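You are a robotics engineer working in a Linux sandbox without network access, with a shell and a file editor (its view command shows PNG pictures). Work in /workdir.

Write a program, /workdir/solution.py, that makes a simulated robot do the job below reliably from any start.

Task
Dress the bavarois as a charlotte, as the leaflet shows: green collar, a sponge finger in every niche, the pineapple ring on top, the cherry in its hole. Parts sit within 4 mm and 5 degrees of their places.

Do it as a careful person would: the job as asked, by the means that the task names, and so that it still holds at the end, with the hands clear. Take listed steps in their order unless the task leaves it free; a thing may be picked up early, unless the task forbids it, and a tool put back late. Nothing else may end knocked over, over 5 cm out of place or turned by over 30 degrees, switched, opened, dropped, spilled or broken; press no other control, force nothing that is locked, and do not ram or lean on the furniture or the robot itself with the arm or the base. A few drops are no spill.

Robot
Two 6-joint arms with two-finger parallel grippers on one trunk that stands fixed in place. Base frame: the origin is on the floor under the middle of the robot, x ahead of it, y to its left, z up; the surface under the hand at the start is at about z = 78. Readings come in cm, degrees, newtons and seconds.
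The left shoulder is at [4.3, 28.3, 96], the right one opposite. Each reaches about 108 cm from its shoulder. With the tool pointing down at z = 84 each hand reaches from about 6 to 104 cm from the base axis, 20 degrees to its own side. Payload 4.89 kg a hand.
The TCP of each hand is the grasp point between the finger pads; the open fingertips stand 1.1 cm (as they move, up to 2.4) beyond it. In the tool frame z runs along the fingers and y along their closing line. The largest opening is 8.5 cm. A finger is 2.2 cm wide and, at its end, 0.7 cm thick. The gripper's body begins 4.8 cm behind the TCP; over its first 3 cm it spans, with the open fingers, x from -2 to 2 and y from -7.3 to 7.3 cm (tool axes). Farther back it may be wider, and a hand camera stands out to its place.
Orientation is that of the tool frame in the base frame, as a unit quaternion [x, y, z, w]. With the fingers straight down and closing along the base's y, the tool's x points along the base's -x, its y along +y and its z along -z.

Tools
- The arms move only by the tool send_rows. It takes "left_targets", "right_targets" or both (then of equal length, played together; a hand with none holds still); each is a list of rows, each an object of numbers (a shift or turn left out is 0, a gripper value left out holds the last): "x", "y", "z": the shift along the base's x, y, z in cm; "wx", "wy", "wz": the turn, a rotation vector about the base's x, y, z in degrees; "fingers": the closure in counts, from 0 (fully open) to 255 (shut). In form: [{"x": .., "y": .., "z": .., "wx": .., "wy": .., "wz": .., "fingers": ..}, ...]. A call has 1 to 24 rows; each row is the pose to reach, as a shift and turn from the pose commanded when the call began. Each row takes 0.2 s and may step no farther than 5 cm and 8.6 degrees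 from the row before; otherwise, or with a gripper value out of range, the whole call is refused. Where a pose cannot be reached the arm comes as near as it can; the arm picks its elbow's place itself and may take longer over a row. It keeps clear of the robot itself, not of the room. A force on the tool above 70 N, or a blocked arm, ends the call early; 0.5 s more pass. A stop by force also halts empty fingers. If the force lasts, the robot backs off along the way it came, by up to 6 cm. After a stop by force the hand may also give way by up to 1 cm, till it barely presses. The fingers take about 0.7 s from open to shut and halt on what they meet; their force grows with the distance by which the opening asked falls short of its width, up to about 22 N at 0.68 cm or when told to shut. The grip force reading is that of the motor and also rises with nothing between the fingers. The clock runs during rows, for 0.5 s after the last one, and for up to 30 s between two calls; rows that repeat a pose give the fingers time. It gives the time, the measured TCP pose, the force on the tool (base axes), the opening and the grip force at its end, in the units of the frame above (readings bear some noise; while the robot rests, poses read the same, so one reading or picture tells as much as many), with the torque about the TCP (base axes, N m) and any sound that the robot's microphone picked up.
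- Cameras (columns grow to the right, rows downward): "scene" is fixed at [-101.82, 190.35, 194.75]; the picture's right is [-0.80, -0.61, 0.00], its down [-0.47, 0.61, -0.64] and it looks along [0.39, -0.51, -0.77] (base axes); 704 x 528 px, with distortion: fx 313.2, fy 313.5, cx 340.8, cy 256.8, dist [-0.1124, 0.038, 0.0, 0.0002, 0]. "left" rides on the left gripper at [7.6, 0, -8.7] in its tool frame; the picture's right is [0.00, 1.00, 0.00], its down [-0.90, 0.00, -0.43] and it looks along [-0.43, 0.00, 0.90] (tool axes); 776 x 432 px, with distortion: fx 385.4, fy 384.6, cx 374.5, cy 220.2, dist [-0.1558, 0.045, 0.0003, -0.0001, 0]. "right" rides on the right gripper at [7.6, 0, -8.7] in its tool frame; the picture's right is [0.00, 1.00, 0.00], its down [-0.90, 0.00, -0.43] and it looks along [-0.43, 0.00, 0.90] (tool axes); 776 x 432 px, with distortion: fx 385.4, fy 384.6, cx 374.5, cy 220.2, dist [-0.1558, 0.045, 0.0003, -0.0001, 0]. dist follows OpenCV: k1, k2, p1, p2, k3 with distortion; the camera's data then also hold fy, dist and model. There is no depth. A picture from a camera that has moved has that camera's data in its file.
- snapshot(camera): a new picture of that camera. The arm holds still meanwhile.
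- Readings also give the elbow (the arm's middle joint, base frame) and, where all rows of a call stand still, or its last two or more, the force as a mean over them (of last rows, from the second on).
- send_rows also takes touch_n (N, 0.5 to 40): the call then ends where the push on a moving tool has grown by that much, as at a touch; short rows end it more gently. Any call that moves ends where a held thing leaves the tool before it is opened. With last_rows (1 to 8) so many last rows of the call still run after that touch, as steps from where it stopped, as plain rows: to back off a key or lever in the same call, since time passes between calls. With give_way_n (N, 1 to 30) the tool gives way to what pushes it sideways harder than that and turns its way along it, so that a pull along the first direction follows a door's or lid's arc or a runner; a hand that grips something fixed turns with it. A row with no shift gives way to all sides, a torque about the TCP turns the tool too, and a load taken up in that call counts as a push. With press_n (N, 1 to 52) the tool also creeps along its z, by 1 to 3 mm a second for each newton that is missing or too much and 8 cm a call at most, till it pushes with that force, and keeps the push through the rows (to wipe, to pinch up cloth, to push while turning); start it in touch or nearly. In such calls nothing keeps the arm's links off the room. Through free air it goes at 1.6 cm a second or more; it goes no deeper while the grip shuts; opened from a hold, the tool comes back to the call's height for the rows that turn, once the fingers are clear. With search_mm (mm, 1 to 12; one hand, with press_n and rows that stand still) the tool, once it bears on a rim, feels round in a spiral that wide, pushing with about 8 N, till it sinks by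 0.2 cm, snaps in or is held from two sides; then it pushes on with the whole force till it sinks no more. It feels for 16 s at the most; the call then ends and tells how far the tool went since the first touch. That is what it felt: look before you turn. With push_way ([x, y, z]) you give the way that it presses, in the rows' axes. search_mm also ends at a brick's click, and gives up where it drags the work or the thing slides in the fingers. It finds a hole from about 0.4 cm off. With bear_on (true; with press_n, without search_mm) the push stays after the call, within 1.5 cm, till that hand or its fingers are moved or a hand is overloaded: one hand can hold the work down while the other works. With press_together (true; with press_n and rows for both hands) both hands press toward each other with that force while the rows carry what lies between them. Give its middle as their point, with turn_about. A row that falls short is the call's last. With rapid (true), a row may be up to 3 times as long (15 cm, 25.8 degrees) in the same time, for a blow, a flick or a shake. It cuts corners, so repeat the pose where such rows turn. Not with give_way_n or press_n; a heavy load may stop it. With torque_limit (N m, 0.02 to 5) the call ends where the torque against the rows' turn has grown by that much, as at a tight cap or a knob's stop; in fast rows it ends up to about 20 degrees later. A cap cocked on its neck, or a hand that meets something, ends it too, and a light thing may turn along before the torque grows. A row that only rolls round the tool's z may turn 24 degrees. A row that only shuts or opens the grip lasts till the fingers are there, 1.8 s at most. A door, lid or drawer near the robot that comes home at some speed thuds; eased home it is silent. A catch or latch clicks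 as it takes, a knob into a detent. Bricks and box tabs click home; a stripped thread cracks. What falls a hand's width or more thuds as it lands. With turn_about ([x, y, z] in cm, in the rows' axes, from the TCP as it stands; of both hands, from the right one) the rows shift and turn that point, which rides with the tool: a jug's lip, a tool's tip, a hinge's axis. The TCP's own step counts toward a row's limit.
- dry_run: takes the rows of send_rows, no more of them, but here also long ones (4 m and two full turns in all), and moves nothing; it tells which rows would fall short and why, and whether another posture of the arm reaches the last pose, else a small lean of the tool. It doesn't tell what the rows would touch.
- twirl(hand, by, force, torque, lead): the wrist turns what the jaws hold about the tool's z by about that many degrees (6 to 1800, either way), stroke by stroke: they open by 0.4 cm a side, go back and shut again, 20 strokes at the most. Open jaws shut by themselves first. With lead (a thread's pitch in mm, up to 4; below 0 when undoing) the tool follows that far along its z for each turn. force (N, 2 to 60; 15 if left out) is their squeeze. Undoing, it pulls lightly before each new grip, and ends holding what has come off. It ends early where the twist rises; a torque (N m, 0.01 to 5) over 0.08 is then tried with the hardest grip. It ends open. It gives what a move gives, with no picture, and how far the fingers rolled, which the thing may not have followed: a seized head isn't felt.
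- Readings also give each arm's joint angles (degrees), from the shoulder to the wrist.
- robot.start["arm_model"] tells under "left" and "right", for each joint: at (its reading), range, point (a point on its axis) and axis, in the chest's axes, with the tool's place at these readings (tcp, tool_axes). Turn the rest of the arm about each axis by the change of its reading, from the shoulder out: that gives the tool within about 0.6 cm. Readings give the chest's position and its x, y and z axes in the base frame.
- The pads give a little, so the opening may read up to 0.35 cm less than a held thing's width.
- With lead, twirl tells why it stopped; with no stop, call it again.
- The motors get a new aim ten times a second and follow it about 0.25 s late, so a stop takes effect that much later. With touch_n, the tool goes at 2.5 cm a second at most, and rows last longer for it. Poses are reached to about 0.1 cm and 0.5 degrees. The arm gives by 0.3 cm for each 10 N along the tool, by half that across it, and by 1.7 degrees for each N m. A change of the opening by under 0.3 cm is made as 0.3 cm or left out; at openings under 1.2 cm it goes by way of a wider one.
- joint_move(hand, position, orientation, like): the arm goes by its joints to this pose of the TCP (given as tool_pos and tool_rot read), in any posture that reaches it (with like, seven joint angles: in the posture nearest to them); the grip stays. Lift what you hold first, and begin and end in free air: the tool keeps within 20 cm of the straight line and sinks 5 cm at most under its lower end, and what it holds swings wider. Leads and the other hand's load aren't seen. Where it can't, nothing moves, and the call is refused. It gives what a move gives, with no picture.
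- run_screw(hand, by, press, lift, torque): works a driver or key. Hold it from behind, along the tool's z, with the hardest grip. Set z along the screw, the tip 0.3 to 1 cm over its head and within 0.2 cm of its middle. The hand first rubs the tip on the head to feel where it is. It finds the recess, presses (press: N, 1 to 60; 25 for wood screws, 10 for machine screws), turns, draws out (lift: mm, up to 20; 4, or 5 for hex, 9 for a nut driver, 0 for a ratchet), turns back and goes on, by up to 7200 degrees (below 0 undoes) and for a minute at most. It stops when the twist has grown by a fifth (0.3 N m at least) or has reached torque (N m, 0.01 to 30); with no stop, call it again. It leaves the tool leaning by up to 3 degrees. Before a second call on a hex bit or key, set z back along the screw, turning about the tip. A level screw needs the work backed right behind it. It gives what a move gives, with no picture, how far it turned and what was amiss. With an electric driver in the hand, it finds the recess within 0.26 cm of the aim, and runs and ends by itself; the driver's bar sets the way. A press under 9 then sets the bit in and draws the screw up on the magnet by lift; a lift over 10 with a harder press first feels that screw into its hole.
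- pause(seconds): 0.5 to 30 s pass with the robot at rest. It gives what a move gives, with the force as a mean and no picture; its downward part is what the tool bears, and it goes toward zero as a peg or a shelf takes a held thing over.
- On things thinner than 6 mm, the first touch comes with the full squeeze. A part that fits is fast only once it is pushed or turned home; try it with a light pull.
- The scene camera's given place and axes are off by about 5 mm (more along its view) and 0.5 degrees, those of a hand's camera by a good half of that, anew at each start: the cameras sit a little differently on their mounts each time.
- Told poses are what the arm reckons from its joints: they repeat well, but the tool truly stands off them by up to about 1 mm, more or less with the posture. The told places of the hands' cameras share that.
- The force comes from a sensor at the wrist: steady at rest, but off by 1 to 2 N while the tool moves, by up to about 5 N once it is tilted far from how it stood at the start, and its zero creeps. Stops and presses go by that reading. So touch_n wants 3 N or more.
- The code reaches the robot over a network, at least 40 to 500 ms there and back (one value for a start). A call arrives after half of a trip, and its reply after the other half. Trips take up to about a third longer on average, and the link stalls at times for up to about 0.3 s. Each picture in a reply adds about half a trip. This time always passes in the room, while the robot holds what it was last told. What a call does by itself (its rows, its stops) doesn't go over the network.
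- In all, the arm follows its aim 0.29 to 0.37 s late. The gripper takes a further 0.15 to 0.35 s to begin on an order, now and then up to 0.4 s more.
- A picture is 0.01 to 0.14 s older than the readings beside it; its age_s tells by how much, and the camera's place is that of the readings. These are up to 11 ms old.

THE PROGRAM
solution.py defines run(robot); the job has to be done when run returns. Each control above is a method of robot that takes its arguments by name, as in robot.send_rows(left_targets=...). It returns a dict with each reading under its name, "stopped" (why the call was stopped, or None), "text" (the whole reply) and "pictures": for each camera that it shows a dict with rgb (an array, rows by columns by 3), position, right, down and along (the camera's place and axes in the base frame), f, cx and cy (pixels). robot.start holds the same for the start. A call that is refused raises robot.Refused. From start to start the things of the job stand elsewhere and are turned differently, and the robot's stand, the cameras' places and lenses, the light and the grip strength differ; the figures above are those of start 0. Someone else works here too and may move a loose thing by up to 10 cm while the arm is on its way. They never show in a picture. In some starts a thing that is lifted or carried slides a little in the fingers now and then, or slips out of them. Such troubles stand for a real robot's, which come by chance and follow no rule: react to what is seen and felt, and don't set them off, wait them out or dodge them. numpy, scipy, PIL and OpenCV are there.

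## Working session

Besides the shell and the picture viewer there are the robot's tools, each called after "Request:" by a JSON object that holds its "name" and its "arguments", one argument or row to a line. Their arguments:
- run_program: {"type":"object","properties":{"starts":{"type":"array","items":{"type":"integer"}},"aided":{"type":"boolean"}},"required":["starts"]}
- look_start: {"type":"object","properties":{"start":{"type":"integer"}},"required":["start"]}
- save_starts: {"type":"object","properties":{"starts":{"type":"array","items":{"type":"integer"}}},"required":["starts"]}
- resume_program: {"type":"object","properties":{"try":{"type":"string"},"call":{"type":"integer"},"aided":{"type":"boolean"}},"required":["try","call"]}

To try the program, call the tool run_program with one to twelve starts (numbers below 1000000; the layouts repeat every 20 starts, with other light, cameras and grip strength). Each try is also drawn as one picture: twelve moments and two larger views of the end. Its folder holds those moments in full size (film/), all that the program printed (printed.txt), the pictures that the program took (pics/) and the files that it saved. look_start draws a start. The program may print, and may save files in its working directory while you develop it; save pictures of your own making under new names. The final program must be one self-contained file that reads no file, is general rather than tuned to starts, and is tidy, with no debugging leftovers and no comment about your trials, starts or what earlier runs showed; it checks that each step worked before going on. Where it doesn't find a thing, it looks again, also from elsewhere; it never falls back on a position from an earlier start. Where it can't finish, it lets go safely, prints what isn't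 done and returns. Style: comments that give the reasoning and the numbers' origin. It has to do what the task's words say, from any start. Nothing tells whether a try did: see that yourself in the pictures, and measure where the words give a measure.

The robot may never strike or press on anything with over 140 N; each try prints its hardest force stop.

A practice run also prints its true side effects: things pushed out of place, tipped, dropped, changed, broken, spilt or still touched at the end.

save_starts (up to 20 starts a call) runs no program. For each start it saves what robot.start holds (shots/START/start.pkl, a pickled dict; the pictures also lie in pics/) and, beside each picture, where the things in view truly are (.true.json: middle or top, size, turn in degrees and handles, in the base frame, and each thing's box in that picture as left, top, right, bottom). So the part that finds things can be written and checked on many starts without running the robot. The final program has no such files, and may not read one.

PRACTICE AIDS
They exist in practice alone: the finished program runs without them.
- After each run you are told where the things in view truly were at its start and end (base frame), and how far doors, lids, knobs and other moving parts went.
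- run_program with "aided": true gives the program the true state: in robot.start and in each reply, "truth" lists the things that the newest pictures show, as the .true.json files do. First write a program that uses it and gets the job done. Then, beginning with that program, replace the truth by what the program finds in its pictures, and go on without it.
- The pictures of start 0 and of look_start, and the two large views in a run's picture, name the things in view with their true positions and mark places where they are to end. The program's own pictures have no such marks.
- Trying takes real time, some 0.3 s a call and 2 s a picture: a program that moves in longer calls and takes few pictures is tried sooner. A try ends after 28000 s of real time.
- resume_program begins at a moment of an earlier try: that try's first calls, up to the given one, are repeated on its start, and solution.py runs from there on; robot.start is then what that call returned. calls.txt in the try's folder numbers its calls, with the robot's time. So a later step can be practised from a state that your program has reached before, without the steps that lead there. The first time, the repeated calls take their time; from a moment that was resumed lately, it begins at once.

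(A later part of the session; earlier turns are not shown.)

```bash
cd /workdir && cat mk.sh && wc -l src/*.py && cat src/p1_geometry.py src/p2_vision.py
```

```text
#!/bin/bash
# mk.sh [extra.py]: development build; mk.sh final: the plain program
cd /workdir
if [ "$1" = final ]; then cat src/p[1-9]_*.py > solution.py; else cat src/p[1-9]_*.py $1 devtail.py > solution.py; fi
python -m py_compile solution.py && wc -l solution.py
  134 src/p1_geometry.py
  407 src/p2_vision.py
   73 src/p3_find.py
  125 src/p4_hand.py
  694 src/p5_job.py
 1433 total
"""Dress a bavarois as a charlotte.

The steps follow the leaflet: collar, pineapple ring, ten sponge fingers, cherry.
Things are found by colour in the hand cameras' pictures and then measured by
fitting their outlines to the edges seen there.  Lengths are in cm, angles in
degrees, forces in N, and places in the base frame unless said otherwise.
"""
from collections import namedtuple

import cv2
import numpy as np
from scipy.spatial.transform import Rotation

# ----------------------------------------------------------------------------
# The kit, as measured in the hand cameras' pictures.  Heights count from a
# thing's foot for dish and holder, and from its middle for the parts.
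# ----------------------------------------------------------------------------
TABLE_Z = 78.0                  # as the robot's description gives it; refined by the dish
PLATE_R, PLATE_Z = 8.95, 0.9
WALL_R, WALL_Z = 7.6, 3.4       # the low wall that takes the collar
LEDGE_Z = 2.8                   # the collar's seat; the niches' pockets open in it
POCKET_OUT, POCKET_HALF, POCKET_Z = 6.5, 1.4, 0.9
NICHE_R, NICHES = 5.75, 10
CREAM_R, CREAM_EDGE_Z, CREAM_Z = 5.02, 6.67, 6.9   # the bavarois: flats, outline, top
COLLAR_IN, COLLAR_OUT, COLLAR_H = 6.8, 7.05, 2.2
RING_IN, RING_OUT, RING_H = 1.22, 3.68, 1.2
SPONGE_W, SPONGE_T, SPONGE_H = 2.6, 1.2, 8.5
SPONGE_DOME = 1.4               # a sponge finger's top is round, its foot cut flat
CHERRY_R, CHERRY_H = 1.1, 2.0    # it has a flat foot and a dimpled cap
BOARD_SIZE = (26.65, 16.65, 1.0)
HOLDER_SIZE = (23.2, 10.4, 3.0)
SLOT_Z = 0.8
SLOTS = [(4.6 * i, 2.8 * j) for i in range(-2, 3) for j in (-1, 1)]

X, Y, Z = np.eye(3)


# ----------------------------------------------------------------------------
# Geometry
# ----------------------------------------------------------------------------
def turn(vector):
    """The rotation matrix of a rotation vector in degrees."""
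    return Rotation.from_rotvec(np.asarray(vector, float), degrees=True).as_matrix()


def turn_of(matrix):
    return Rotation.from_matrix(matrix).as_rotvec(degrees=True)


def unit(vector):
    return vector / (np.linalg.norm(vector, axis=-1, keepdims=True) + 1e-12)


def wrap(angle, period=360.0):
    return (angle + period / 2) % period - period / 2


def bearing(vector):
    return float(np.degrees(np.arctan2(vector[1], vector[0])))


def swing(source, target):
    """The shortest turn that takes one direction to another."""
    axis = np.cross(source, target)
    angle = np.degrees(np.arctan2(np.linalg.norm(axis), np.dot(source, target)))
    return turn(angle * unit(axis if axis.any() else np.cross(source, [0.6, 0.8, 0.0])))


def circle(radius, z, count):
    angle = np.linspace(0, 2 * np.pi, count, endpoint=False)
    return np.c_[radius * np.cos(angle), radius * np.sin(angle), np.full(count, z)]


def corners(xs, ys, zs):
    return np.array([(x, y, z) for x in xs for y in ys for z in zs], float)


class Pose:
    """A place p and axes R; calling it takes points from its frame to its parent's."""

    def __init__(self, p=(0, 0, 0), R=np.eye(3)):
        self.p, self.R = np.array(p, float), np.array(R, float)

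    def __call__(self, points):
        return np.asarray(points, float) @ self.R.T + self.p

    def __matmul__(self, other):
        return Pose(self(other.p), self.R @ other.R)

    def inverse(self):
        return Pose(-self.p @ self.R, self.R.T)

    def moved(self, shift, rotation=(0, 0, 0)):
        """Shifted and turned about its own origin, both in the parent's axes."""
        return Pose(self.p + shift, turn(rotation) @ self.R)

    def raised(self, height):
        return self.moved(height * Z)

    @property
    def axis(self):
        return self.R[:, 2]

    @property
    def tilt(self):
        return float(np.degrees(np.arccos(np.clip(self.R[2, 2], -1, 1))))

    @property
    def yaw(self):
        return bearing(self.R[:, 0])


def pointing_down(yaw=0.0, pitch=0.0):
    """Tool axes.  At yaw 0 the jaws close along y and the camera is on the robot's
    side; a positive pitch swings the fingers away from the camera's side."""
    return turn(yaw * Z) @ turn(-pitch * Y) @ turn(180 * Y)


def fingertip(opening):
    """How far the fingertips stand beyond the TCP: they swing on 5.75 cm links,
    from 1.1 cm when open to 2.45 cm when nearly shut."""
    return np.sqrt(5.75 ** 2 - (opening / 2 - 0.56) ** 2) - 3.3


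def jaw_solids(opening):
    """Convex solids in the tool frame that hold the jaws and their links."""
    half, tip = opening / 2, fingertip(opening)
    pad = np.vstack([corners((-1.1, 1.1), (half, half + 0.7), (tip,)),
                     corners((-1.1, 1.1), (half, half + 1.4), (tip - 1.2, tip - 3.6))])
    links = np.vstack([corners((-1.4, 1.4), (half, half + 2.9), (tip - 3.6, tip - 5.0)),
                       corners((-2.0, 2.0), (0.5, min(half + 5.4, 7.3)), (-5.5,))])
    return [solid * (1, side, 1) for solid in (pad, links) for side in (1, -1)]


# ----------------------------------------------------------------------------
# Pictures
# ----------------------------------------------------------------------------
# Colours are told by a = (R - G) / mean and b = (G - B) / mean, which shadows
# leave alone.  The table's wood serves as the grey card and is brought to WOOD.
WOOD = np.array([1.22, 1.06, 0.72])
TABLE_PATCH = corners(range(56, 80), range(-35, 25), (TABLE_Z,))    # well clear of the floor
HUES = {"wood": (0.16, 0.34), "grey": (0.01, 0.09), "cream": (0.05, 0.35),
        "slate": (-0.15, -0.05), "teal": (-0.27, 0.03), "sponge": (0.30, 0.52)}


def camera_pose(picture):
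    axes = np.array([picture["right"], picture["down"], picture["along"]], float).T
    return Pose(picture["position"], Rotation.from_matrix(axes).as_matrix())


class Camera:
    """What is known of one hand's camera."""

    def __init__(self, picture, tool):
        self.on_tool = tool.inverse() @ camera_pose(picture)   # as told
        self.error = Pose()                                    # of that, found on the dish
        self.woods = []

    def gains(self, pixels):
        """White balance, from the wood among these pixels and those of earlier pictures."""
        r, g, b = np.log(pixels + 2).T
        wood = pixels[(abs(r - g - 0.16) < 0.13) & (abs(g - b - 0.45) < 0.2) & (pixels[:, 0] < 245)]
        if len(wood) > 100:
            self.woods.append(np.median(wood / wood.mean(1, keepdims=True), 0))
        return WOOD / np.median(self.woods, 0) if self.woods else np.ones(3)


class View:
    """One picture, with where it was taken from and its colour maps."""

    def __init__(self, picture, camera, opening):
        self.camera = camera
        self.told = camera_pose(picture)
        self.tool = self.told @ camera.on_tool.inverse()
        self.focal = np.array([picture["f"], picture.get("fy", picture["f"])])
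        self.centre = np.array([picture["cx"], picture["cy"]])
        self.dist = picture.get("dist", np.zeros(5))
        rgb = cv2.GaussianBlur(np.float32(picture["rgb"]), (0, 0), 0.8)
        self.size = rgb.shape[:2]
        self.blind = self.cover([self.tool(solid) for solid in jaw_solids(opening)], 5)
        table = self.project(TABLE_PATCH)
        columns, rows = np.int32(table[self.unhidden(table)]).T
        rgb = rgb * np.float32(camera.gains(rgb[rows, columns])) + 3.0   # 3 tames the grain
        mean = rgb.mean(2)
        self.a = (rgb[..., 0] - rgb[..., 1]) / mean
        self.b = (rgb[..., 1] - rgb[..., 2]) / mean
        self.light = np.log(mean)
        self.cues = {}

    @property
    def eye(self):
        return self.told @ self.camera.error

    def project(self, points):
        q = self.eye.inverse()(points)
        x, y = np.moveaxis(q[..., :2] / np.maximum(q[..., 2:], 0.5), -1, 0)
        k1, k2, p1, p2, k3 = self.dist
        rr = np.minimum(x * x + y * y, 3.0)      # the lens model means nothing farther out
        gain = 1 + rr * (k1 + rr * (k2 + rr * k3))
        return self.centre + self.focal * np.stack(
            [x * gain + 2 * p1 * x * y + p2 * (rr + 2 * x * x),
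             y * gain + 2 * p2 * x * y + p1 * (rr + 2 * y * y)], -1)

    def cover(self, solids, margin=2):
        """The mask of the pixels that these convex solids hide."""
        mask = np.zeros(self.size, np.uint8)
        for solid in solids:
            hull = cv2.convexHull(np.int32(np.round(self.project(solid))))
            cv2.fillConvexPoly(mask, hull, 1)
        return cv2.dilate(mask, np.ones((2 * margin + 1,) * 2, np.uint8))

    def sample(self, image, pixels, outside=0.0):
        pixels = np.float32(pixels)
        flat = pixels.reshape(len(pixels), -1, 2) if pixels.size else None
        if flat is None:
            return np.zeros(pixels.shape[:-1])
        return cv2.remap(image, flat, None, cv2.INTER_LINEAR, borderMode=cv2.BORDER_CONSTANT,
                         borderValue=outside).reshape(pixels.shape[:-1])

    def unhidden(self, pixels, mask=0):
        return self.sample(np.float32(self.blind | mask), pixels, outside=1) == 0

    def cue(self, name):
        """A map that is higher on the thing of that colour than on what lies round it."""
        if name not in self.cues:
            a, b = self.a, self.b
            if name in HUES:
                value = -np.hypot(a - HUES[name][0], b - HUES[name][1])
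            else:
                value = {"green": lambda: np.minimum(-a, b),
                         "yellow": lambda: np.minimum(a + b, b),
                         "lit yellow": lambda: self.cue("yellow") + 0.4 * self.light,
                         "red": lambda: np.minimum(a, a + b) - np.maximum(b, 0),
                         "pale": lambda: 0.3 * self.light + self.cue("cream"),
                         "cool": lambda: -a - b,
                         "dark": lambda: -0.4 * self.light}[name]()
            self.cues[name] = np.float32(value)
        return self.cues[name]

    def likeness(self, names):
        """From 0 to 1, how surely each pixel has one of these colours."""
        ramps = {"green": (0.12, 0.3), "yellow": (0.5, 0.7), "red": (0.3, 0.6)}
        maps = []
        for name in names:
            low, high = ramps.get(name, (-0.19, -0.11))
            maps.append(np.clip((self.cue(name) - low) / (high - low), 0, 1))
        return np.max(maps, 0)

    def mask(self, names):
        """The pixels that have one of these colours, with a margin."""
        return cv2.dilate(np.uint8(self.likeness(names) > 0.5), np.ones((5, 5), np.uint8))


# ----------------------------------------------------------------------------
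# Outlines.  A shape is a function of a view and a pose that gives its visible
# edges as a list of (points in its own frame, outward normals in the picture,
# the cue that falls across them).
# ----------------------------------------------------------------------------
def silhouette(view, pose, solid, spacing=5.0):
    """Points every few pixels on the outline of a convex solid, and their normals."""
    pixels = view.project(pose(solid))
    order = cv2.convexHull(np.float32(pixels), returnPoints=False).ravel()
    order = np.r_[order, order[0]]
    run = np.r_[0, np.cumsum(np.linalg.norm(np.diff(pixels[order], axis=0), axis=1))]
    marks = np.linspace(0, run[-1], int(np.clip(run[-1] / spacing, 24, 240)), endpoint=False)
    points = np.stack([np.interp(marks, run, column) for column in solid[order].T], 1)
    pixels = view.project(pose(points))
    along = unit(np.roll(pixels, -1, 0) - np.roll(pixels, 1, 0))
    return points, np.c_[along[:, 1], -along[:, 0]]


def level_edge(view, pose, points, outward):
    """The picture's normals of an edge that is level in the shape's own frame."""
    pixels = view.project(pose(points))
    along = unit(view.project(pose(points + 0.05 * np.cross(Z, outward))) - pixels)
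    normals = np.c_[along[:, 1], -along[:, 0]]
    side = np.sum(normals * (view.project(pose(points + 0.05 * outward)) - pixels), 1)
    return points, normals * np.sign(side)[:, None]


def facing(view, pose, points, normals):
    """The cosine between a surface's normals and the way to the camera."""
    return np.sum(unit(pose.inverse()(view.eye.p) - points) * normals, -1)


def sight_radius(view, pose, points, z):
    """How far from the shape's axis the lines of sight to these points pass height z."""
    eye = pose.inverse()(view.eye.p)
    share = (z - points[:, 2:]) / (eye[2] - points[:, 2:])
    return np.linalg.norm((points + share * (eye - points))[:, :2], axis=1)


def edge(view, pose, outline, cue, hidden=0, keep=True):
    points, normals = outline
    keep = keep & view.unhidden(view.project(pose(points)), hidden)
    return points[keep], normals[keep], cue


def tube_solid(radius, low, high):
    return np.vstack([circle(radius, low, 60), circle(radius, high, 60)])


def tube_shape(inner, outer, height, cue, hole_cue, unclear=(0, 0), solids=()):
    """A flat ring.  Where its wall faces the camera by a cosine within the unclear range,
    the edge is left out."""
    def shape(view, pose):
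        def clear(points, side):
            cosine = facing(view, pose, points, side * unit(points * (1, 1, 0)))
            return (cosine <= unclear[0]) | (cosine > unclear[1])

        hidden = view.cover(solids)
        outline = silhouette(view, pose, tube_solid(outer, -height / 2, height / 2))
        edges = [edge(view, pose, outline, cue, hidden, clear(outline[0], 1))]
        for z in (height / 2, -height / 2):
            # The hole's outline is made of the parts of each rim that show through the other.
            rim = circle(inner, z, int(20 + 10 * inner))
            edges.append(edge(view, pose, level_edge(view, pose, rim, -unit(rim * (1, 1, 0))), hole_cue,
                              hidden, (sight_radius(view, pose, rim, -z) < inner) & clear(rim, -1)))
        return edges
    return shape


def collar_shape(seated_in=None, solids=()):
    """At a grazing angle the collar's gold stripe would pass for its edge.
    In the dish only its upper rim shows, where the wall faces away."""
    if seated_in is None:
        return tube_shape(COLLAR_IN, COLLAR_OUT, COLLAR_H, "green", "green", (-0.1, 0.4))
    return tube_shape(COLLAR_IN, COLLAR_OUT, COLLAR_H, "green", "green", (-0.1, 1),
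                      [seated_in(CREAM), *solids])


def ring_shape(solids=()):
    return tube_shape(RING_IN, RING_OUT, RING_H, "yellow", "lit yellow", solids=solids)


def convex_shape(solid, cue, solids=(), above=-np.inf):
    """A convex thing, seen past other solids and only above a height in its own frame."""
    def shape(view, pose):
        outline = silhouette(view, pose, solid, 3.0)
        return [edge(view, pose, outline, cue, view.cover(solids), outline[0][:, 2] > above)]
    return shape


def sponge_solid():
    """Its section lies between an ellipse and a box."""
    x, y, _ = circle(1, 0, 24).T
    section = np.c_[np.sign(x) * abs(x) ** 0.6 * SPONGE_W / 2,
                    np.sign(y) * abs(y) ** 0.6 * SPONGE_T / 2, np.ones(24)]
    dome = [section * (np.cos(t), np.cos(t), SPONGE_H / 2 - SPONGE_DOME * (1 - np.sin(t)))
            for t in np.linspace(0, 1.45, 7)]
    return np.vstack(dome + [section * (1, 1, -SPONGE_H / 2)])


SPONGE = sponge_solid()
BALL = np.vstack([circle(np.cos(t), np.sin(t), 32) for t in np.linspace(-1.5, 1.5, 17)])
RING = tube_solid(RING_OUT, -RING_H / 2, RING_H / 2)
CREAM = np.vstack([circle(CREAM_R / np.cos(np.pi / NICHES), z, NICHES) @ turn(180 / NICHES * Z)
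                   for z in (LEDGE_Z, CREAM_Z)])


def held_sponge_shape(view, pose):
    """Only a finger's ends tell how far off it is.  Its long sides, which look too close
    together where the light falls on them, get a sixth of the points."""
    points, normals = silhouette(view, pose, SPONGE, 3.0)
    keep = (abs(points[:, 2]) > SPONGE_H / 2 - 0.9) | (np.arange(len(points)) % 6 == 0)
    return [edge(view, pose, (points, normals), "sponge", keep=keep)]


def round_the_dish(points, outward):
    """An edge of the first niche, which lies along the dish's x, copied to all niches."""
    turns = [turn(360 / NICHES * k * Z).T for k in range(NICHES)]
    return (np.vstack([points @ each for each in turns]),
            np.vstack([np.tile(outward @ each, (len(points), 1)) for each in turns]))


def dish_shape(solids=()):
    """The plate's rim, the bavarois' flats and the pockets' mouths."""
    across, depth = np.linspace(-1.1, 1.1, 7), np.linspace(5.35, 6.25, 4)
    flats = round_the_dish(corners((CREAM_R,), across, (CREAM_EDGE_Z,)), X)
    mouths = [round_the_dish(corners((POCKET_OUT,), across, (LEDGE_Z,)), X)] + [
        round_the_dish(corners(depth, (side * POCKET_HALF,), (LEDGE_Z,)), side * Y)
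        for side in (1, -1)]
    rim = circle(PLATE_R, PLATE_Z, 120)

    def shape(view, pose):
        hidden = view.cover(solids)
        below = hidden | view.cover([pose(CREAM)]) | view.mask(["green"])
        wall = view.cover([pose(tube_solid(WALL_R, PLATE_Z, WALL_Z))])
        edges = [edge(view, pose, level_edge(view, pose, rim, unit(rim * (1, 1, 0))), "cool",
                      below | wall),
                 edge(view, pose, level_edge(view, pose, *flats), "pale", hidden,
                      facing(view, pose, *flats) < -0.02)]
        # A pocket's edge is sharp only where its own wall is out of sight below it.
        return edges + [edge(view, pose, level_edge(view, pose, *mouth), "dark", below,
                             (facing(view, pose, *mouth) > 0.03)
                             & (sight_radius(view, pose, mouth[0], WALL_Z) < 7.0))
                        for mouth in mouths]
    return shape


def box_shape(size, solids=()):
    """A bluish box on the table, as holder and board are.  Above a side face that shows,
    the top's edge has too little contrast, so there the foot's edge is taken."""
    length, width, height = size
    along = np.linspace(-0.47, 0.47, 40)
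    sides = [(corners(along * length, (side * width / 2,), (0,)), side * Y) for side in (1, -1)]
    sides += [(corners((side * length / 2,), along * width, (0,)), side * X) for side in (1, -1)]

    def shape(view, pose):
        hidden = view.cover(solids) | view.mask(["green", "yellow", "red"])
        edges = []
        for foot, outward in sides:
            shows = facing(view, pose, foot, outward) > 0.02
            points = foot + np.outer(~shows, height * Z)
            edges.append(edge(view, pose, level_edge(view, pose, points, outward), "cool", hidden))
        return edges
    return shape


# ----------------------------------------------------------------------------
# Measuring by outlines
# ----------------------------------------------------------------------------
Fit = namedtuple("Fit", "pose support count")
Trace = namedtuple("Trace", "points ways offsets found")
GRAIN = 0.06           # how far edges lie from an outline that fits: a pixel, or a scallop
# How far a fit may be expected to move a pose: x, y, z, and the turns about them.
FREE = (2, 2, 1, 10, 10, 10)
STANDING = (2, 2, 0.01, 0.01, 0.01, 10)
SHIFTING = (1, 1, 0.01, 0.01, 0.01, 0.01)


def trace(view, shape, pose, span):
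    """Looks for the sharpest edge within span of each point of a shape's outline.
    Gives the points, the way out across the line of sight, and how far out the edges lie."""
    traces = []
    for points, normals, cue in shape(view, pose):
        points = pose(points)
        pixels = view.project(points)
        slopes = np.stack([np.sum(normals * (view.project(points + 0.01 * way) - pixels), 1)
                           for way in (X, Y, Z)], 1) / 0.01
        reach = max(2.5, span * view.focal[0] / np.linalg.norm(pose.p - view.eye.p))
        steps = np.arange(-reach - 1, reach + 1.01, 0.5)
        line = pixels[:, None] + normals[:, None] * steps[:, None]
        beside = np.c_[normals[:, 1], -normals[:, 0]][:, None]
        profile = sum(view.sample(view.cue(cue), line + k * beside, np.nan) for k in (-1.2, 0, 1.2))
        fall = np.nan_to_num(profile[:, :-4] - profile[:, 4:]) / 3      # over two pixels
        best = np.argmax(fall, 1)
        inner = np.clip(best, 1, fall.shape[1] - 2)
        before, peak, after = (fall[np.arange(len(fall)), inner + k] for k in (-1, 0, 1))
        vertex = (before - after) / np.minimum(2 * (before + after - 2 * peak), -1e-6)
        offsets = steps[inner + 2] + 0.5 * np.clip(vertex, -1, 1)
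        traces.append((points, unit(slopes), offsets / (np.linalg.norm(slopes, axis=1) + 1e-9),
                       (best == inner) & (peak > 0.035)))      # 0.035: above the grain
    return Trace(*(np.concatenate(part) for part in zip(*traces)))


def fit(shape, pose, views, freedom=FREE, span=0.6, calibrate=False):
    """Moves a pose until the shape's outline lies on the edges in all views.

    One more unknown takes up the blur that makes a thing look a little larger or
    smaller.  With calibrate, the error of the views' camera is found as well."""
    camera, guess = views[0].camera, pose
    # A camera's mount is off by about 3 mm and 0.3 degrees.
    mount = (0.3, 0.3, 0.3, 0.4, 0.4, 0.4) if calibrate else (1e-5,) * 6
    spread = np.r_[freedom, mount, 0.008]
    for width in np.r_[span, np.geomspace(span, 0.18, 12 if calibrate else 6)]:
        rows, offsets = [], []
        for view in views:
            points, ways, offset, found = trace(view, shape, pose, width)
            eye = view.eye
            rows.append(np.c_[ways, np.radians(np.cross(points - pose.p, ways)),
                              -ways @ eye.R, -np.radians(np.cross(points - eye.p, ways)) @ eye.R,
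                              np.ones(len(points))][found])
            offsets.append(offset[found])
        rows, offsets = np.vstack(rows) * spread, np.concatenate(offsets)
        so_far = np.r_[pose.p - guess.p, turn_of(pose.R @ guess.R.T), np.zeros(7)]
        if calibrate:
            so_far[6:12] = np.r_[camera.error.p, turn_of(camera.error.R)]
        step = np.zeros(13)
        for scale in np.geomspace(width, max(1.5 * GRAIN, width / 3), 6):
            weights = (1 / GRAIN / (1 + ((offsets - rows @ step) / scale) ** 2)) ** 2
            step = np.linalg.solve(rows.T * weights @ rows + np.eye(13),
                                   rows.T @ (weights * offsets) - so_far / spread)
        step *= spread
        pose = pose.moved(step[:3], step[3:6])
        if calibrate:
            camera.error = camera.error @ Pose(step[6:9], turn(step[9:12]))
    return judge(shape, pose, views)


def judge(shape, pose, views):
    """Which share of the outline has its edge, in the view where that is least."""
    traces = [trace(view, shape, pose, 5 * GRAIN) for view in views]
    hits = [each.found & (abs(each.offsets) < 2 * GRAIN) for each in traces]
    shares = [np.mean(each) for each in hits if len(each) >= 10]
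    return Fit(pose, float(min(shares, default=0.0)), int(sum(map(np.sum, hits))))


# ----------------------------------------------------------------------------
# Which way the cherry lies
# ----------------------------------------------------------------------------
# It rests on one of the faces of its profile, and so leans by one of these angles.
CHERRY_AXES = np.vstack([Z, -Z] + [circle(np.sin(tilt), np.cos(tilt), 72)
                                   for tilt in np.radians([42, 76, 104, 151])])
# Its outline is all but round, but its foot, its shoulder and the dimple in its cap
# each show as a crease.  Here they are for each of those axes.
CREASES = np.array([[circle(radius, z, 60) @ swing(Z, axis).T
                     for radius, z in ((0.49, -1.0), (0.9, 0.7), (0.38, 0.97))]
                    for axis in CHERRY_AXES])


def edge_odds(view, ways):
    """For lines that run these ways, the log odds at each pixel that an edge follows them:
    how much steeper the picture is there than 3 pixels to either side.  Mere shading gives 0."""
    image = np.dstack([view.light, 0.5 * view.a])
    y, x = np.mgrid[-9:10, -9:10]
    for way in np.radians(ways):
        along, across = x * np.cos(way) + y * np.sin(way), y * np.cos(way) - x * np.sin(way)
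        narrow, wide = (np.exp(-((across / width) ** 2 + (along / 2) ** 2) / 2) for width in (0.8, 3))
        steepness = np.sum(cv2.filter2D(image, -1, across * narrow) ** 2, 2) + 1e-4
        yield np.log(0.5 + 0.5 * steepness / cv2.filter2D(steepness, -1, wide / wide.sum()))


def cherry_axis(views, middle):
    """The way in which the cherry's cap points: the axis whose creases the views bear out best."""
    scores = 0
    for view in views:
        centre = fit(convex_shape(BALL, "red"), Pose(middle), [view], SHIFTING, 0.3).pose.p
        pixels = view.project(centre + CREASES)
        along = np.roll(pixels, -1, 2) - np.roll(pixels, 1, 2)
        # The rim mirrors the table, so only creases within 60 degrees of the middle count.
        weights = np.linalg.norm(along, axis=3) * (unit(CREASES) @ unit(view.eye.p - centre) > 0.5)
        odds = np.array(list(edge_odds(view, range(0, 180, 15))))
        ways = np.int32(np.round(np.degrees(np.arctan2(along[..., 1], along[..., 0])) / 15)) % 12
        columns, rows = np.clip(np.int32(np.round(pixels)), 3, np.flip(view.size) - 4).transpose(3, 0, 1, 2)
        # For the same reason the middle is known only to 3 pixels.
        scores += np.max([np.sum(weights * odds[ways, rows + j, columns + i], (1, 2))
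                          for i in range(-3, 4) for j in range(-3, 4)], 0)
    return CHERRY_AXES[np.argmax(scores)]
```

```bash
cd /workdir && cat src/p3_find.py src/p4_hand.py
```

```text
# ----------------------------------------------------------------------------
# Finding things by colour
# ----------------------------------------------------------------------------
# A pattern says which colours lie (or, with "no", do not lie) in bands round a
# thing's middle, at a height over it.  For an oblong thing the bands run round a
# box.  The leaflet shows all parts too, but on paper instead of bare ground.
Band = namedtuple("Band", "height inner outer colours weight", defaults=(1.0,))
Pattern = namedtuple("Pattern", "bands box", defaults=(None,))
GROUND = "wood slate teal"
DISH_PATTERN = Pattern([Band(1.5, 7.7, 8.7, "grey cream green"), Band(1.5, 7.7, 8.7, "no wood", 0.5),
                        Band(7.0, 0, 3.3, "cream yellow"), Band(0.5, 10, 11.5, GROUND)])
HOLDER_PATTERN = Pattern([Band(3, -1.6, -0.3, "teal sponge"), Band(3, -4, -0.3, "teal", 0.5),
                          Band(3, 1.5, 3, "no teal slate")], np.divide(HOLDER_SIZE[:2], 2))
COLLAR_PATTERN = Pattern([Band(0.3, 6.7, 7.1, "near green"), Band(0, 0, 5, "no green"),
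                          Band(-1, 9.5, 11, GROUND, 0.5)])
RING_PATTERN = Pattern([Band(0.4, 1.9, 3.2, "yellow"), Band(0, 4.5, 5.5, "no yellow"),
                        Band(0, 5, 7, GROUND, 0.5)])
CHERRY_PATTERN = Pattern([Band(0, 0, 0.7, "red"), Band(0, 1.8, 2.5, "no red"),
                          Band(0, 2, 4, GROUND, 0.5)])
BOARD_PATTERN = Pattern([Band(1, -9, -0.3, "slate"), Band(1, -9, -0.3, "no grey", 0.5),
                         Band(1, 1, 2.5, "no slate")], np.divide(BOARD_SIZE[:2], 2))
CELL = 0.35
MAP = np.stack(np.meshgrid(np.arange(30, 100, CELL), np.arange(-80, 55, CELL), indexing="ij"), -1)


def plan(view, colours, z):
    """A colour's likeness laid out on the map at height z, and where the view shows that."""
    words = colours.split()
    likeness = view.likeness([word for word in words if word not in ("no", "near")])
    pixels = view.project(np.dstack([MAP, np.full(MAP.shape[:2], z)]))
    if "near" in words:                  # a thin thing counts for 0.6 cm round it
        reach = int(0.6 * view.focal[0] / (view.eye.p[2] - z))
        likeness = cv2.dilate(likeness, cv2.getStructuringElement(cv2.MORPH_ELLIPSE,
                                                                  (2 * reach + 1,) * 2))
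    shown = np.float32(view.unhidden(pixels))
    values = view.sample(likeness, pixels)
    return np.float32(1 - values if "no" in words else values) * shown, shown


def spot(view, pattern, z):
    """The pattern's best matches in a view for a thing at height z, as (score, pose)."""
    plans = [plan(view, band.colours, z + band.height) for band in pattern.bands]
    matches = []
    for yaw in [0] if pattern.box is None else range(0, 180, 8):
        score = 1.0
        for band, (values, shown) in zip(pattern.bands, plans):
            size = int((band.outer + (0 if pattern.box is None else np.hypot(*pattern.box) + 2)) / CELL)
            grid = np.moveaxis(np.mgrid[-size:size + 1, -size:size + 1], 0, -1) * CELL
            if pattern.box is None:
                radius = np.linalg.norm(grid, axis=2)
            else:
                radius = np.max(abs(grid @ turn(yaw * Z)[:2, :2]) - pattern.box, axis=2)
            kernel = np.float32((radius >= band.inner) & (radius <= band.outer))
            total, area = (cv2.filter2D(each, -1, kernel / kernel.sum(),
                                        borderType=cv2.BORDER_CONSTANT) for each in (values, shown))
            # A quarter of a band may be out of sight at no cost.
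            score = score * (1 - band.weight + band.weight * total / np.maximum(area, 0.75))
        score = cv2.GaussianBlur(score, (0, 0), 1.0)
        peaks = (score > 0.3) & (score == cv2.dilate(score, np.ones((15, 15), np.uint8)))
        matches += [(float(score[i, j]), Pose((*MAP[i, j], z), turn(yaw * Z)))
                    for i, j in np.argwhere(peaks)]
    return distinct(matches)


def distinct(matches):
    """Best first, and only the best of those that lie together."""
    kept = []
    for score, pose in sorted(matches, key=lambda match: -match[0]):
        if all(np.linalg.norm((pose.p - other.p)[:2]) > 4 for _, other in kept):
            kept.append((score, pose))
    return kept


# ----------------------------------------------------------------------------
# The hands
# ----------------------------------------------------------------------------
class Setback(Exception):
    """Something did not go as planned; the step may be tried again."""


def counts(opening):
    """The closure that gives an opening: 0 is 8.5 cm, 255 is shut."""
    return int(round(255 * (1 - opening / 8.5)))


def gripper_points(opening):
    """Points on the jaws, the body, the wrist and the camera, in the tool frame."""
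    return np.vstack(jaw_solids(opening) + [circle(4.5, z, 12) for z in (-9, -14, -19, -24)]
                     + [corners((5.5, 9.6), (-3, 0, 3), (-7, -11))])


def tool_yaw(pose):
    return wrap(bearing(pose.R[:, 1]) - 90)


def backed(tool, distance):
    """The tool's pose, drawn back along its fingers."""
    return tool.moved(-distance * tool.axis)


class Hand:
    """One arm with its gripper and camera."""

    def __init__(self, robot, side):
        self.robot, self.side, self.reading = robot, side, robot.start
        self.aim = self.pose           # the commanded pose, from which rows are counted
        self.camera = Camera(robot.start["pictures"][side], self.pose)
        self.shoulder = np.add(robot.start["chest position"],
                               robot.start["arm_model"][side]["point"][0])
        self.source = None             # the tool's pose where it took what it now holds

    @property
    def pose(self):
        return Pose(self.reading[self.side + "_tool_pos"],
                    Rotation.from_quat(self.reading[self.side + "_tool_rot"]).as_matrix())

    @property
    def opening(self):
        return self.reading[self.side + "_width"]

    @property
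    def squeeze(self):
        return self.reading[self.side + "_finger_force"]

    def overreach(self, tool):
        """By how much a pose is too far.  The wrist lies 24.2 cm behind the TCP; the arm's
        two long links make 83.7 cm and its offsets 8.9 cm, of which 2 cm are kept spare."""
        wrist = backed(tool, 24.2).p - self.shoulder
        return np.hypot(*wrist[:2]) - 6.9 - np.sqrt(max(83.7 ** 2 - wrist[2] ** 2, 0))

    def is_cramped(self, tool):
        """The elbow does not fold far enough to bring the wrist within 31 cm of the shoulder's axis."""
        return np.hypot(*(backed(tool, 24.2).p - self.shoulder)[:2]) < 31

    def picture(self):
        picture = self.robot.snapshot(camera=self.side)["pictures"][self.side]
        return View(picture, self.camera, self.opening)

    def send(self, rows, **options):
        self.reading = self.robot.send_rows(**{self.side + "_targets": rows}, **options)
        if self.reading["stopped"]:
            self.aim = self.pose
        return not self.reading["stopped"]

    def move(self, goal, step=3.0, touch=None, opening=None):
        """Goes straight to a pose in rows of that step; tells whether it got there."""
        options = {} if touch is None else {"touch_n": touch}
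        fingers = {} if opening is None else {"fingers": counts(opening)}
        while True:
            way = np.r_[goal.p - self.aim.p, turn_of(goal.R @ self.aim.R.T)]
            count = int(max(np.linalg.norm(way[:3]) / step, np.linalg.norm(way[3:]) / 8)) + 1
            # Two more rows at the goal let the arm settle; a call takes 24 at most.
            shares = np.minimum(np.arange(1, min(count + 2, 24) + 1) / count, 1)
            if not self.send([dict(zip(("x", "y", "z", "wx", "wy", "wz"), map(float, way * share)),
                                   **fingers) for share in shares], **options):
                return False
            self.aim = self.aim.moved(way[:3] * shares[-1], way[3:] * shares[-1])
            miss = np.r_[self.pose.p - self.aim.p, turn_of(self.pose.R @ self.aim.R.T)]
            if np.linalg.norm(miss[:3]) > 0.6 or np.linalg.norm(miss[3:]) > 2.5:
                self.aim = self.pose     # a pose that is missed is no longer the commanded one
                return False
            if touch is None:            # in free air the readings keep the sum from drifting
                self.aim = self.aim.moved(0.25 * miss[:3], 0.25 * miss[3:])
            if shares[-1] == 1:
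                return True

    def travel(self, goal, height, opening=None):
        """Goes up to a safe height, across, and down to a pose."""
        start = Pose((*self.aim.p[:2], max(self.aim.p[2], height)), self.aim.R)
        over = Pose((*goal.p[:2], max(goal.p[2], height)), goal.R)
        legs = [start, over, goal]
        if abs(tool_yaw(over) - tool_yaw(start)) > 135:   # the wrist cannot turn round the back
            legs.insert(1, Pose((start.p + over.p) / 2,
                                pointing_down((tool_yaw(over) + tool_yaw(start)) / 2)))
        return all(self.move(leg, opening=opening) for leg in legs
                   if leg is goal and opening is not None or not self.is_at(leg))

    def is_at(self, pose):
        return (np.linalg.norm(pose.p - self.aim.p) < 0.15
                and np.linalg.norm(turn_of(pose.R @ self.aim.R.T)) < 0.6)

    def jaws(self, closure):
        """The reply may come before the jaws are there, so they are read a second later."""
        self.send([{"fingers": int(closure)}])
        self.reading = self.robot.pause(seconds=1.0)

    def pinch(self, widest, narrowest, force):
        """Takes hold of a soft thing.  Asked for a millimetre less than the thing's width
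        the jaws would press with 20 N, so they try one count (0.33 mm) after another.
        They make no change under 3 mm, hence the step back in between."""
        for closure in range(counts(widest), counts(narrowest) + 1):
            self.jaws(closure)
            if self.squeeze >= force:
                return True
            self.send([{"fingers": closure - 12}])
        return False
```

```bash
cd /workdir && sed -n 1,360p src/p5_job.py
```

```text
# ----------------------------------------------------------------------------
# The job
# ----------------------------------------------------------------------------
# size: radius and half height.  gape: the opening on the way down.  pinch: the range of
# openings in which the jaws meet it, and a force that holds it; None for a full squeeze.
# bite: how far the fingertips reach below its middle.  play: how far it may shift and
# turn in the jaws.  solid: what it hides of the dish.
Part = namedtuple("Part", "name pattern shape size gape pinch bite play solid")
COLLAR_PART = Part("collar", COLLAR_PATTERN, collar_shape(),
                   (COLLAR_OUT, COLLAR_H / 2), 1.4, None, 0.3, (0.1, 0.1, 0.4, 2, 2, 2), None)
RING_PART = Part("pineapple ring", RING_PATTERN, ring_shape(),
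                 (RING_OUT, RING_H / 2), 8.5, (7.27, 6.8, 2.2), 0.3, (0.2, 0.2, 0.2, 3, 3, 3), RING)
CHERRY_PART = Part("cherry", CHERRY_PATTERN, convex_shape(BALL, "red"),
                   (CHERRY_R, CHERRY_H / 2), 3.6, (2.13, 1.8, 0.8), 0.55, (0.1, 0.1, 0.2, 0.01, 0.01, 0.01), BALL)
SPONGE_PART = Part("sponge finger", None, held_sponge_shape,
                   (1.3, SPONGE_H / 2), 2.4, (1.13, 0.97, 1.5), 1.9 - SPONGE_H / 2,
                   (0.04, 0.04, 0.1, 0.1, 0.1, 0.05), SPONGE)
LOOSE = (COLLAR_PART, RING_PART, CHERRY_PART)

TALLEST = POCKET_Z + SPONGE_H      # sponge fingers, in the dish or the holder
LEAFLET_SLOPE = 0.36               # its face leans back by 9.6 cm over its 26.5 cm
LEAFLET_H = 26.5
PARKING = {"left": (38, 40, 105), "right": (38, -44, 105)}
# Poses from which the cameras cover the table between them, the fingertips above the
# leaflet.  The left hand stays near the robot, as a fridge stands at the table's left end.
SURVEY = [("left", (46, 14, 114), 8), ("right", (42, -10, 112), 0), ("right", (64, -10, 112), 0),
          ("right", (64, -45, 112), 0), ("right", (42, -45, 112), 0)]
ANY_YAW = sorted(range(-90, 91, 5), key=abs)       # for a round part, the handiest first
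ALL_ROUND = (-90, 0, 90)                           # yaws from which every niche shows
# A pocket leaves a sponge finger 0.1 cm each way.  Where its foot catches on the edge, it is
# tried by these steps aside: first along its width, which the camera judges least well.
SIDESTEPS = [(0, 0), (0.15, 0), (-0.15, 0), (0, 0.15), (0, -0.15), (0.35, 0), (-0.35, 0)]


def gap(first, second):
    """The level distance between two poses."""
    return float(np.linalg.norm((first.p - second.p)[:2]))


def note(*words):
    pass


class Charlotte:
    def __init__(self, robot):
        self.left, self.right = Hand(robot, "left"), Hand(robot, "right")
        self.dish = self.holder = self.board = None
        self.places = {}           # where the loose parts were last seen, by name
        self.seated = set()        # the loose parts that are in their places, by name
        self.filled = set()        # the niches with a sponge finger
        self.stock = set()         # the holder's slots with one
        self.holder_seen_by = None
        self.setbacks = 0          # in the present step; each makes it go about things differently

    # ---- where things are, and are to be ----

    @property
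    def table(self):
        return TABLE_Z if self.dish is None else self.dish.p[2]

    def seat(self, part):
        return self.dish.raised(part.size[1] + (LEDGE_Z if part is COLLAR_PART else CREAM_Z))

    def niche(self, k):
        """The pose of a sponge finger in a niche: its width lies along the bavarois,
        and its y points inward."""
        return (self.dish @ Pose(R=turn(360 / NICHES * k * Z))
                @ Pose((NICHE_R, 0, POCKET_Z + SPONGE_H / 2), turn(90 * Z)))

    def slot(self, k):
        return self.holder @ Pose((*SLOTS[k], SLOT_Z + SPONGE_H / 2))

    def dressing(self, but=None):
        """The solids that stand in the dish so far."""
        ring = [self.seat(RING_PART)(RING)] if RING_PART.name in self.seated else []
        return ring + [self.niche(k)(SPONGE) for k in self.filled if k != but]

    def clearance(self, tool, opening, part=None, behind=-np.inf):
        """How far the hand stays from all known things but the part it is after.
        The leaflet stands behind the dish, and behind any part that lies farther back."""
        points = tool(gripper_points(opening))
        posts = [(self.dish.p, PLATE_R, PLATE_Z), (self.dish.p, WALL_R, WALL_Z),
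                 (self.dish.p, CREAM_R, CREAM_Z)]
        posts += [(self.niche(k).p, SPONGE_W / 2, TALLEST) for k in self.filled]
        posts += [(self.holder((x, 0, 0)), 6.0, TALLEST) for x in (-7, -3.5, 0, 3.5, 7)]
        for each in LOOSE:
            pose = self.seat(each) if each.name in self.seated else self.places.get(each.name)
            if each is not part and pose is not None:
                posts.append((pose.p, each.size[0], pose.p[2] - self.table + each.size[1] + 0.5))
        height = points[:, 2] - self.table
        gaps = [np.maximum(np.linalg.norm((points - middle)[:, :2], axis=1) - radius, height - top)
                for middle, radius, top in posts]
        if self.board is not None:
            # Parts lie on and against the board, so a quarter of the room has to do there.
            beyond = abs(self.board.inverse()(points)) - np.multiply(BOARD_SIZE, (0.5, 0.5, 1))
            gaps.append(4 * np.max(beyond - (0.2, 0.2, 0), 1))
        foot = max(self.dish.p[0] + PLATE_R, behind)
        gaps.append(np.maximum(foot + LEAFLET_SLOPE * height - points[:, 0], height - LEAFLET_H))
        return float(np.min(gaps))

    # ---- moving and looking ----

    def safe_height(self, hand):
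        """The TCP's height at which the fingertips (2.5 cm lower) pass over all things with
        1 cm to spare; a sponge finger hangs 7 cm lower still."""
        return self.table + TALLEST + (3.5 if hand.source is None else 10.5)

    def park(self, hand):
        hand.travel(Pose(PARKING[hand.side], pointing_down()), self.safe_height(hand))

    def go(self, hand, goal, opening=None):
        """Takes an empty hand to a pose, with the other one out of its way."""
        self.park(self.left if hand is self.right else self.right)
        if hand.overreach(goal) > 0.5 or not hand.travel(goal, self.safe_height(hand), opening):
            raise Setback(f"the {hand.side} hand did not get to {np.round(goal.p)}")

    def viewpoint(self, hand, target, distance, yaw, pitch):
        """The tool's pose that aims the camera at a point, drawn in to where the arm reaches."""
        eye = Pose(R=pointing_down(yaw, pitch)) @ hand.camera.on_tool
        tool = Pose(target - distance * eye.axis - eye.p, pointing_down(yaw, pitch))
        if hand.is_cramped(tool) and pitch > -20:
            return self.viewpoint(hand, target, distance, yaw, pitch - 5)
        while max(hand.overreach(tool), hand.overreach(tool.raised(4))) > 0:
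            tool = tool.moved(0.5 * unit((hand.shoulder - tool.p) * (1, 1, 0)))
        return tool

    def look(self, hand, target, distance, yaw=0, pitch=0, behind=-np.inf):
        """A picture of a point; from farther off where the hand would have no room."""
        tool = self.viewpoint(hand, target, distance, yaw, pitch)
        while self.clearance(tool, 8.5, behind=behind) < 1.5:
            distance += 1.5
            tool = self.viewpoint(hand, target, distance, yaw, pitch)
        self.go(hand, tool, 8.5)
        return hand.picture()

    def survey(self, attempt):
        """Pictures of the whole table; each attempt takes them from other places."""
        shift, yaw = [((0, 0, 0), 0), ((-3, -9, 2), 25), ((2, 6, 0), -25)][attempt % 3]
        views = []
        for side, place, pitch in SURVEY:
            hand = getattr(self, side)
            self.go(hand, Pose(np.add(place, shift), pointing_down(yaw, pitch)), 8.5)
            views.append(hand.picture())
        return views

    # ---- dish, holder and board ----

    def best_standing(self, views, pattern, shape, yaws):
        """The match of a pattern in these views that the shape's outline bears out best."""
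        matches = sorted(((score, pose, view) for view in views
                          for score, pose in spot(view, pattern, self.table)[:3]),
                         key=lambda match: -match[0])[:6]
        fits = [fit(shape(pose), pose.moved(0, yaw * Z), [view], STANDING, 1.2)
                for _, pose, view in matches for yaw in yaws]
        fits = [each for each in fits if each.support > 0.6 and each.count > 40]
        return max(fits, key=lambda each: each.support * each.count ** 0.25).pose if fits else None

    def find_dish(self, views):
        """Takes the dish's pose from these views, and keeps the niches' numbering."""
        def shape(pose):
            return dish_shape([solid + pose.p - self.dish.p for solid in self.dressing()])

        pose = self.best_standing(views, DISH_PATTERN, shape, (0, 12, 24))
        if pose is not None:
            before = -90 if self.dish is None else self.dish.yaw
            self.dish = Pose(pose.p, turn((before + wrap(pose.yaw - before, 360 / NICHES)) * Z))
        return pose is not None

    def find_holder(self, views):
        def shape(pose):
            return box_shape(HOLDER_SIZE, [pose(SPONGE + (*xy, SLOT_Z + SPONGE_H / 2)) for xy in SLOTS])

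        pose = self.best_standing(views, HOLDER_PATTERN, shape, (0,))
        if pose is not None:
            self.holder = Pose(pose.p, turn((wrap(pose.yaw + 90, 180) - 90) * Z))
        return pose is not None

    def find_board(self, views):
        pose = self.best_standing(views, BOARD_PATTERN, lambda _: box_shape(BOARD_SIZE), (0,))
        self.board = pose or self.board
        return pose is not None

    def track_board(self, views):
        """Measures the board again where these views show enough of it; tells whether they did."""
        if self.board is None:
            return False
        result = fit(box_shape(BOARD_SIZE), self.board, views, STANDING, 1.0)
        note("board", result)
        if result.support < 0.6 or result.count < 60:
            return False
        self.board = result.pose
        return True

    def get_bearings(self):
        """Finds everything roughly."""
        for attempt in range(3):
            views = self.survey(attempt)
            if self.find_dish(views) and self.find_holder(views):
                self.find_board(views)
                for part in LOOSE:
                    self.places.update({part.name: pose for pose in self.leads(part, views)[:1]})
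                note("bearings")
                return
        raise Setback("the dish or the holder is not to be seen")

    def calibrate(self, hand):
        """Finds the camera's error on its mount: seen from all round, the dish has to stay put.
        The dish's pose then is the one that this arm's own readings give it."""
        target = self.dish.raised(3).p
        views = [self.look(hand, target, *way) for way in (
            (24, -90, 0), (27, -45, -15), (21, 0, 15), (27, 45, -15), (24, 90, 0), (22, 0, -5))]
        hand.camera.error = Pose()
        self.find_dish(views[-1:])
        result = fit(dish_shape(), self.dish, views, (2, 2, 0.01, 0.01, 0.01, 10), 1.0, True)
        note("calibrate", hand, result)
        if result.support < 0.7:
            raise Setback("the pictures of the dish do not agree")
        self.dish = result.pose

    def track_dish(self, views, solids=()):
        """Measures the dish again, as it slides at a light push; tells whether it was there."""
        result = fit(dish_shape(self.dressing() + list(solids)), self.dish, views,
                     (0.5, 0.5, 0.001, 0.001, 0.001, 0.7))
        note("track", views, result)
        if result.support < 0.5 or result.count < 25:
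            return False
        self.dish = result.pose
        return True

    def view_dish(self, hand, yaws):
        """Pictures of the dish from some sides, and its pose from them."""
        for attempt in range(4):
            views = [self.look(hand, self.dish.raised(5).p, 22, yaw, -5) for yaw in yaws]
            if self.track_dish(views):
                return views
            if not self.find_dish(views[-1:]):
                self.find_dish(self.survey(attempt))
        raise Setback("the dish is not to be found")

    def view_holder(self, hand):
        """Measures the holder with this hand's camera and sees which slots hold a finger."""
        for attempt in range(4):
            # The fingers are seen best against the holder: from above, and from its right.
            views = [self.look(hand, self.holder.raised(3).p, 29, yaw, -15) for yaw in (0, 60)]
            if self.find_holder(views):
                sponges = [self.slot(k)(SPONGE) for k in range(len(SLOTS))]
                result = fit(box_shape(HOLDER_SIZE, sponges), self.holder, views, STANDING)
                note("holder", hand, result)
                if result.support > 0.6:
                    self.holder, self.holder_seen_by = result.pose, hand
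                    self.stock = {k for k in range(len(SLOTS)) if self.in_slot(k, views) is not None}
                    return
            else:
                self.find_holder(self.survey(attempt))
        raise Setback("the holder is not to be found")

    def view_board(self):
        """The middle of the board's top, which is bare once collar and ring are off."""
        for attempt in range(3):
            if self.board is not None and self.track_board([self.look(self.right, self.board.p, 30)]):
                return self.board.raised(BOARD_SIZE[2])
            self.find_board(self.survey(attempt))
        raise Setback("the garnish board is not to be found")

    def in_slot(self, k, views):
        """The pose of the finger that stands in a slot, or None."""
        others = [self.slot(j)(SPONGE) for j in (self.stock if len(views) == 1 else ()) if j != k]
        shape = convex_shape(SPONGE, "sponge", others, HOLDER_SIZE[2] - SLOT_Z - SPONGE_H / 2 + 0.4)
        result = fit(shape, self.slot(k), views, (0.05, 0.05, 0.02, 1, 1, 1), 0.4)
        note("slot", k, result)
        return result.pose if result.support > 0.3 else None

    # ---- loose parts ----

    def leads(self, part, views, z=None):
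        """Where a part may lie by these views, the likeliest place first."""
        if z is None:
            z = self.table + 0.5 + part.size[1]        # between bare table and the 1 cm board
        return [pose for _, pose in distinct([match for view in views
                                              for match in spot(view, part.pattern, z)])]

    def measure(self, part, guess):
        """The pose of a part that lies within 12 cm of a guess, or None."""
        distance = 15 + 1.2 * part.size[0]
        for _ in range(3):                         # it may be moved between the pictures
            first = self.look(self.right, guess.p, 27, 0, -10)
            near = [pose for pose in self.leads(part, [first], guess.p[2]) if gap(pose, guess) < 12]
            if not near:
                return None
            guess = fit(part.shape, near[0], [first], FREE, 1.0).pose
            views = [self.look(self.right, guess.p, distance, yaw + (0, 20, -20)[self.setbacks % 3])
                     for yaw in (-40, 40)]
            result = fit(part.shape, guess, views, FREE, 1.0)
            note("measure", part, result)
            if result.support > 0.4:
                self.track_board([first] + views)
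                # What seems to hang in the air behind the dish is a picture on the leaflet.
                real = (result.pose.p[2] < self.table + 3.2
                        or result.pose.p[0] < self.dish.p[0] + PLATE_R)
                return result.pose if real else None
        return None

    def locate(self, part):
        """Measures a part where it was last seen, else on the dish, where it may have slipped
        from the jaws, else wherever the table shows it."""
        guesses = [self.places[part.name]] if part.name in self.places else []
        guesses.append(self.seat(part))
        for attempt in range(4):
            for guess in guesses:
                self.places[part.name] = guess
                pose = self.measure(part, guess)
                if pose is not None:
                    self.places[part.name] = pose
                    return pose
                del self.places[part.name]
            if attempt < 3:
                guesses = self.leads(part, self.survey(attempt))[:6]
        raise Setback(f"the {part.name} is not to be found")

    # ---- taking and setting down ----

    def grasp(self, part, pose, yaw):
        """The tool's pose for taking a part: along its axis, the collar by its wall."""
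        axes = swing(Z, Z if part is CHERRY_PART else pose.axis) @ pointing_down(yaw)
        aside = (COLLAR_IN + COLLAR_OUT) / 2 if part is COLLAR_PART else 0
        width = part.pinch[0] if part.pinch else 0.3
        return Pose(pose.p, axes) @ Pose((0, -aside, part.bite - fingertip(width)))

    def roomiest(self, part, pose, yaws):
        """Of the grasps at these yaws, the first with 1.5 cm of room, else the roomiest.
        The cherry is as wide as a jaw; where it has rolled up to something, it can be taken
        0.6 cm off the jaws' middle."""
        def room(tool):
            return min(1.5, self.clearance(tool, part.gape, part, pose.p[0] + part.size[0]))
        return max((self.grasp(part, pose, yaw) @ Pose(shift * X) for yaw in yaws
                    for shift in ((0, 0.6, -0.6) if part is CHERRY_PART else (0,))), key=room)

    def varied(self, yaws):
        """After each setback, the next fifth of the yaws comes first."""
        return np.roll(yaws, -(self.setbacks * len(yaws) // 5))

    def take(self, hand, part, pose, tool, check):
        """Takes a part that was seen at a pose, and gives that pose in the tool frame.
        check(view) tells whether it is still there; it is asked before the jaws go down
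        round the part, and again before they close."""
        self.go(hand, backed(tool, 4.5), part.gape)
        if not check(hand.picture()):
            raise Setback(f"the {part.name} is no longer where it was")
        if not hand.move(tool, 0.4, touch=4):
            raise Setback(f"the jaws met something on their way to the {part.name}")
        if part is not SPONGE_PART and not check(hand.picture()):
            raise Setback(f"the {part.name} is not between the jaws")
        if part.pinch is None:
            hand.jaws(255)
        if not (hand.pinch(*part.pinch) if part.pinch else hand.opening > 0.1):
            raise Setback(f"the jaws did not get hold of the {part.name}")
        hand.source = tool
        note("took", hand, part)
        return tool.inverse() @ pose
```

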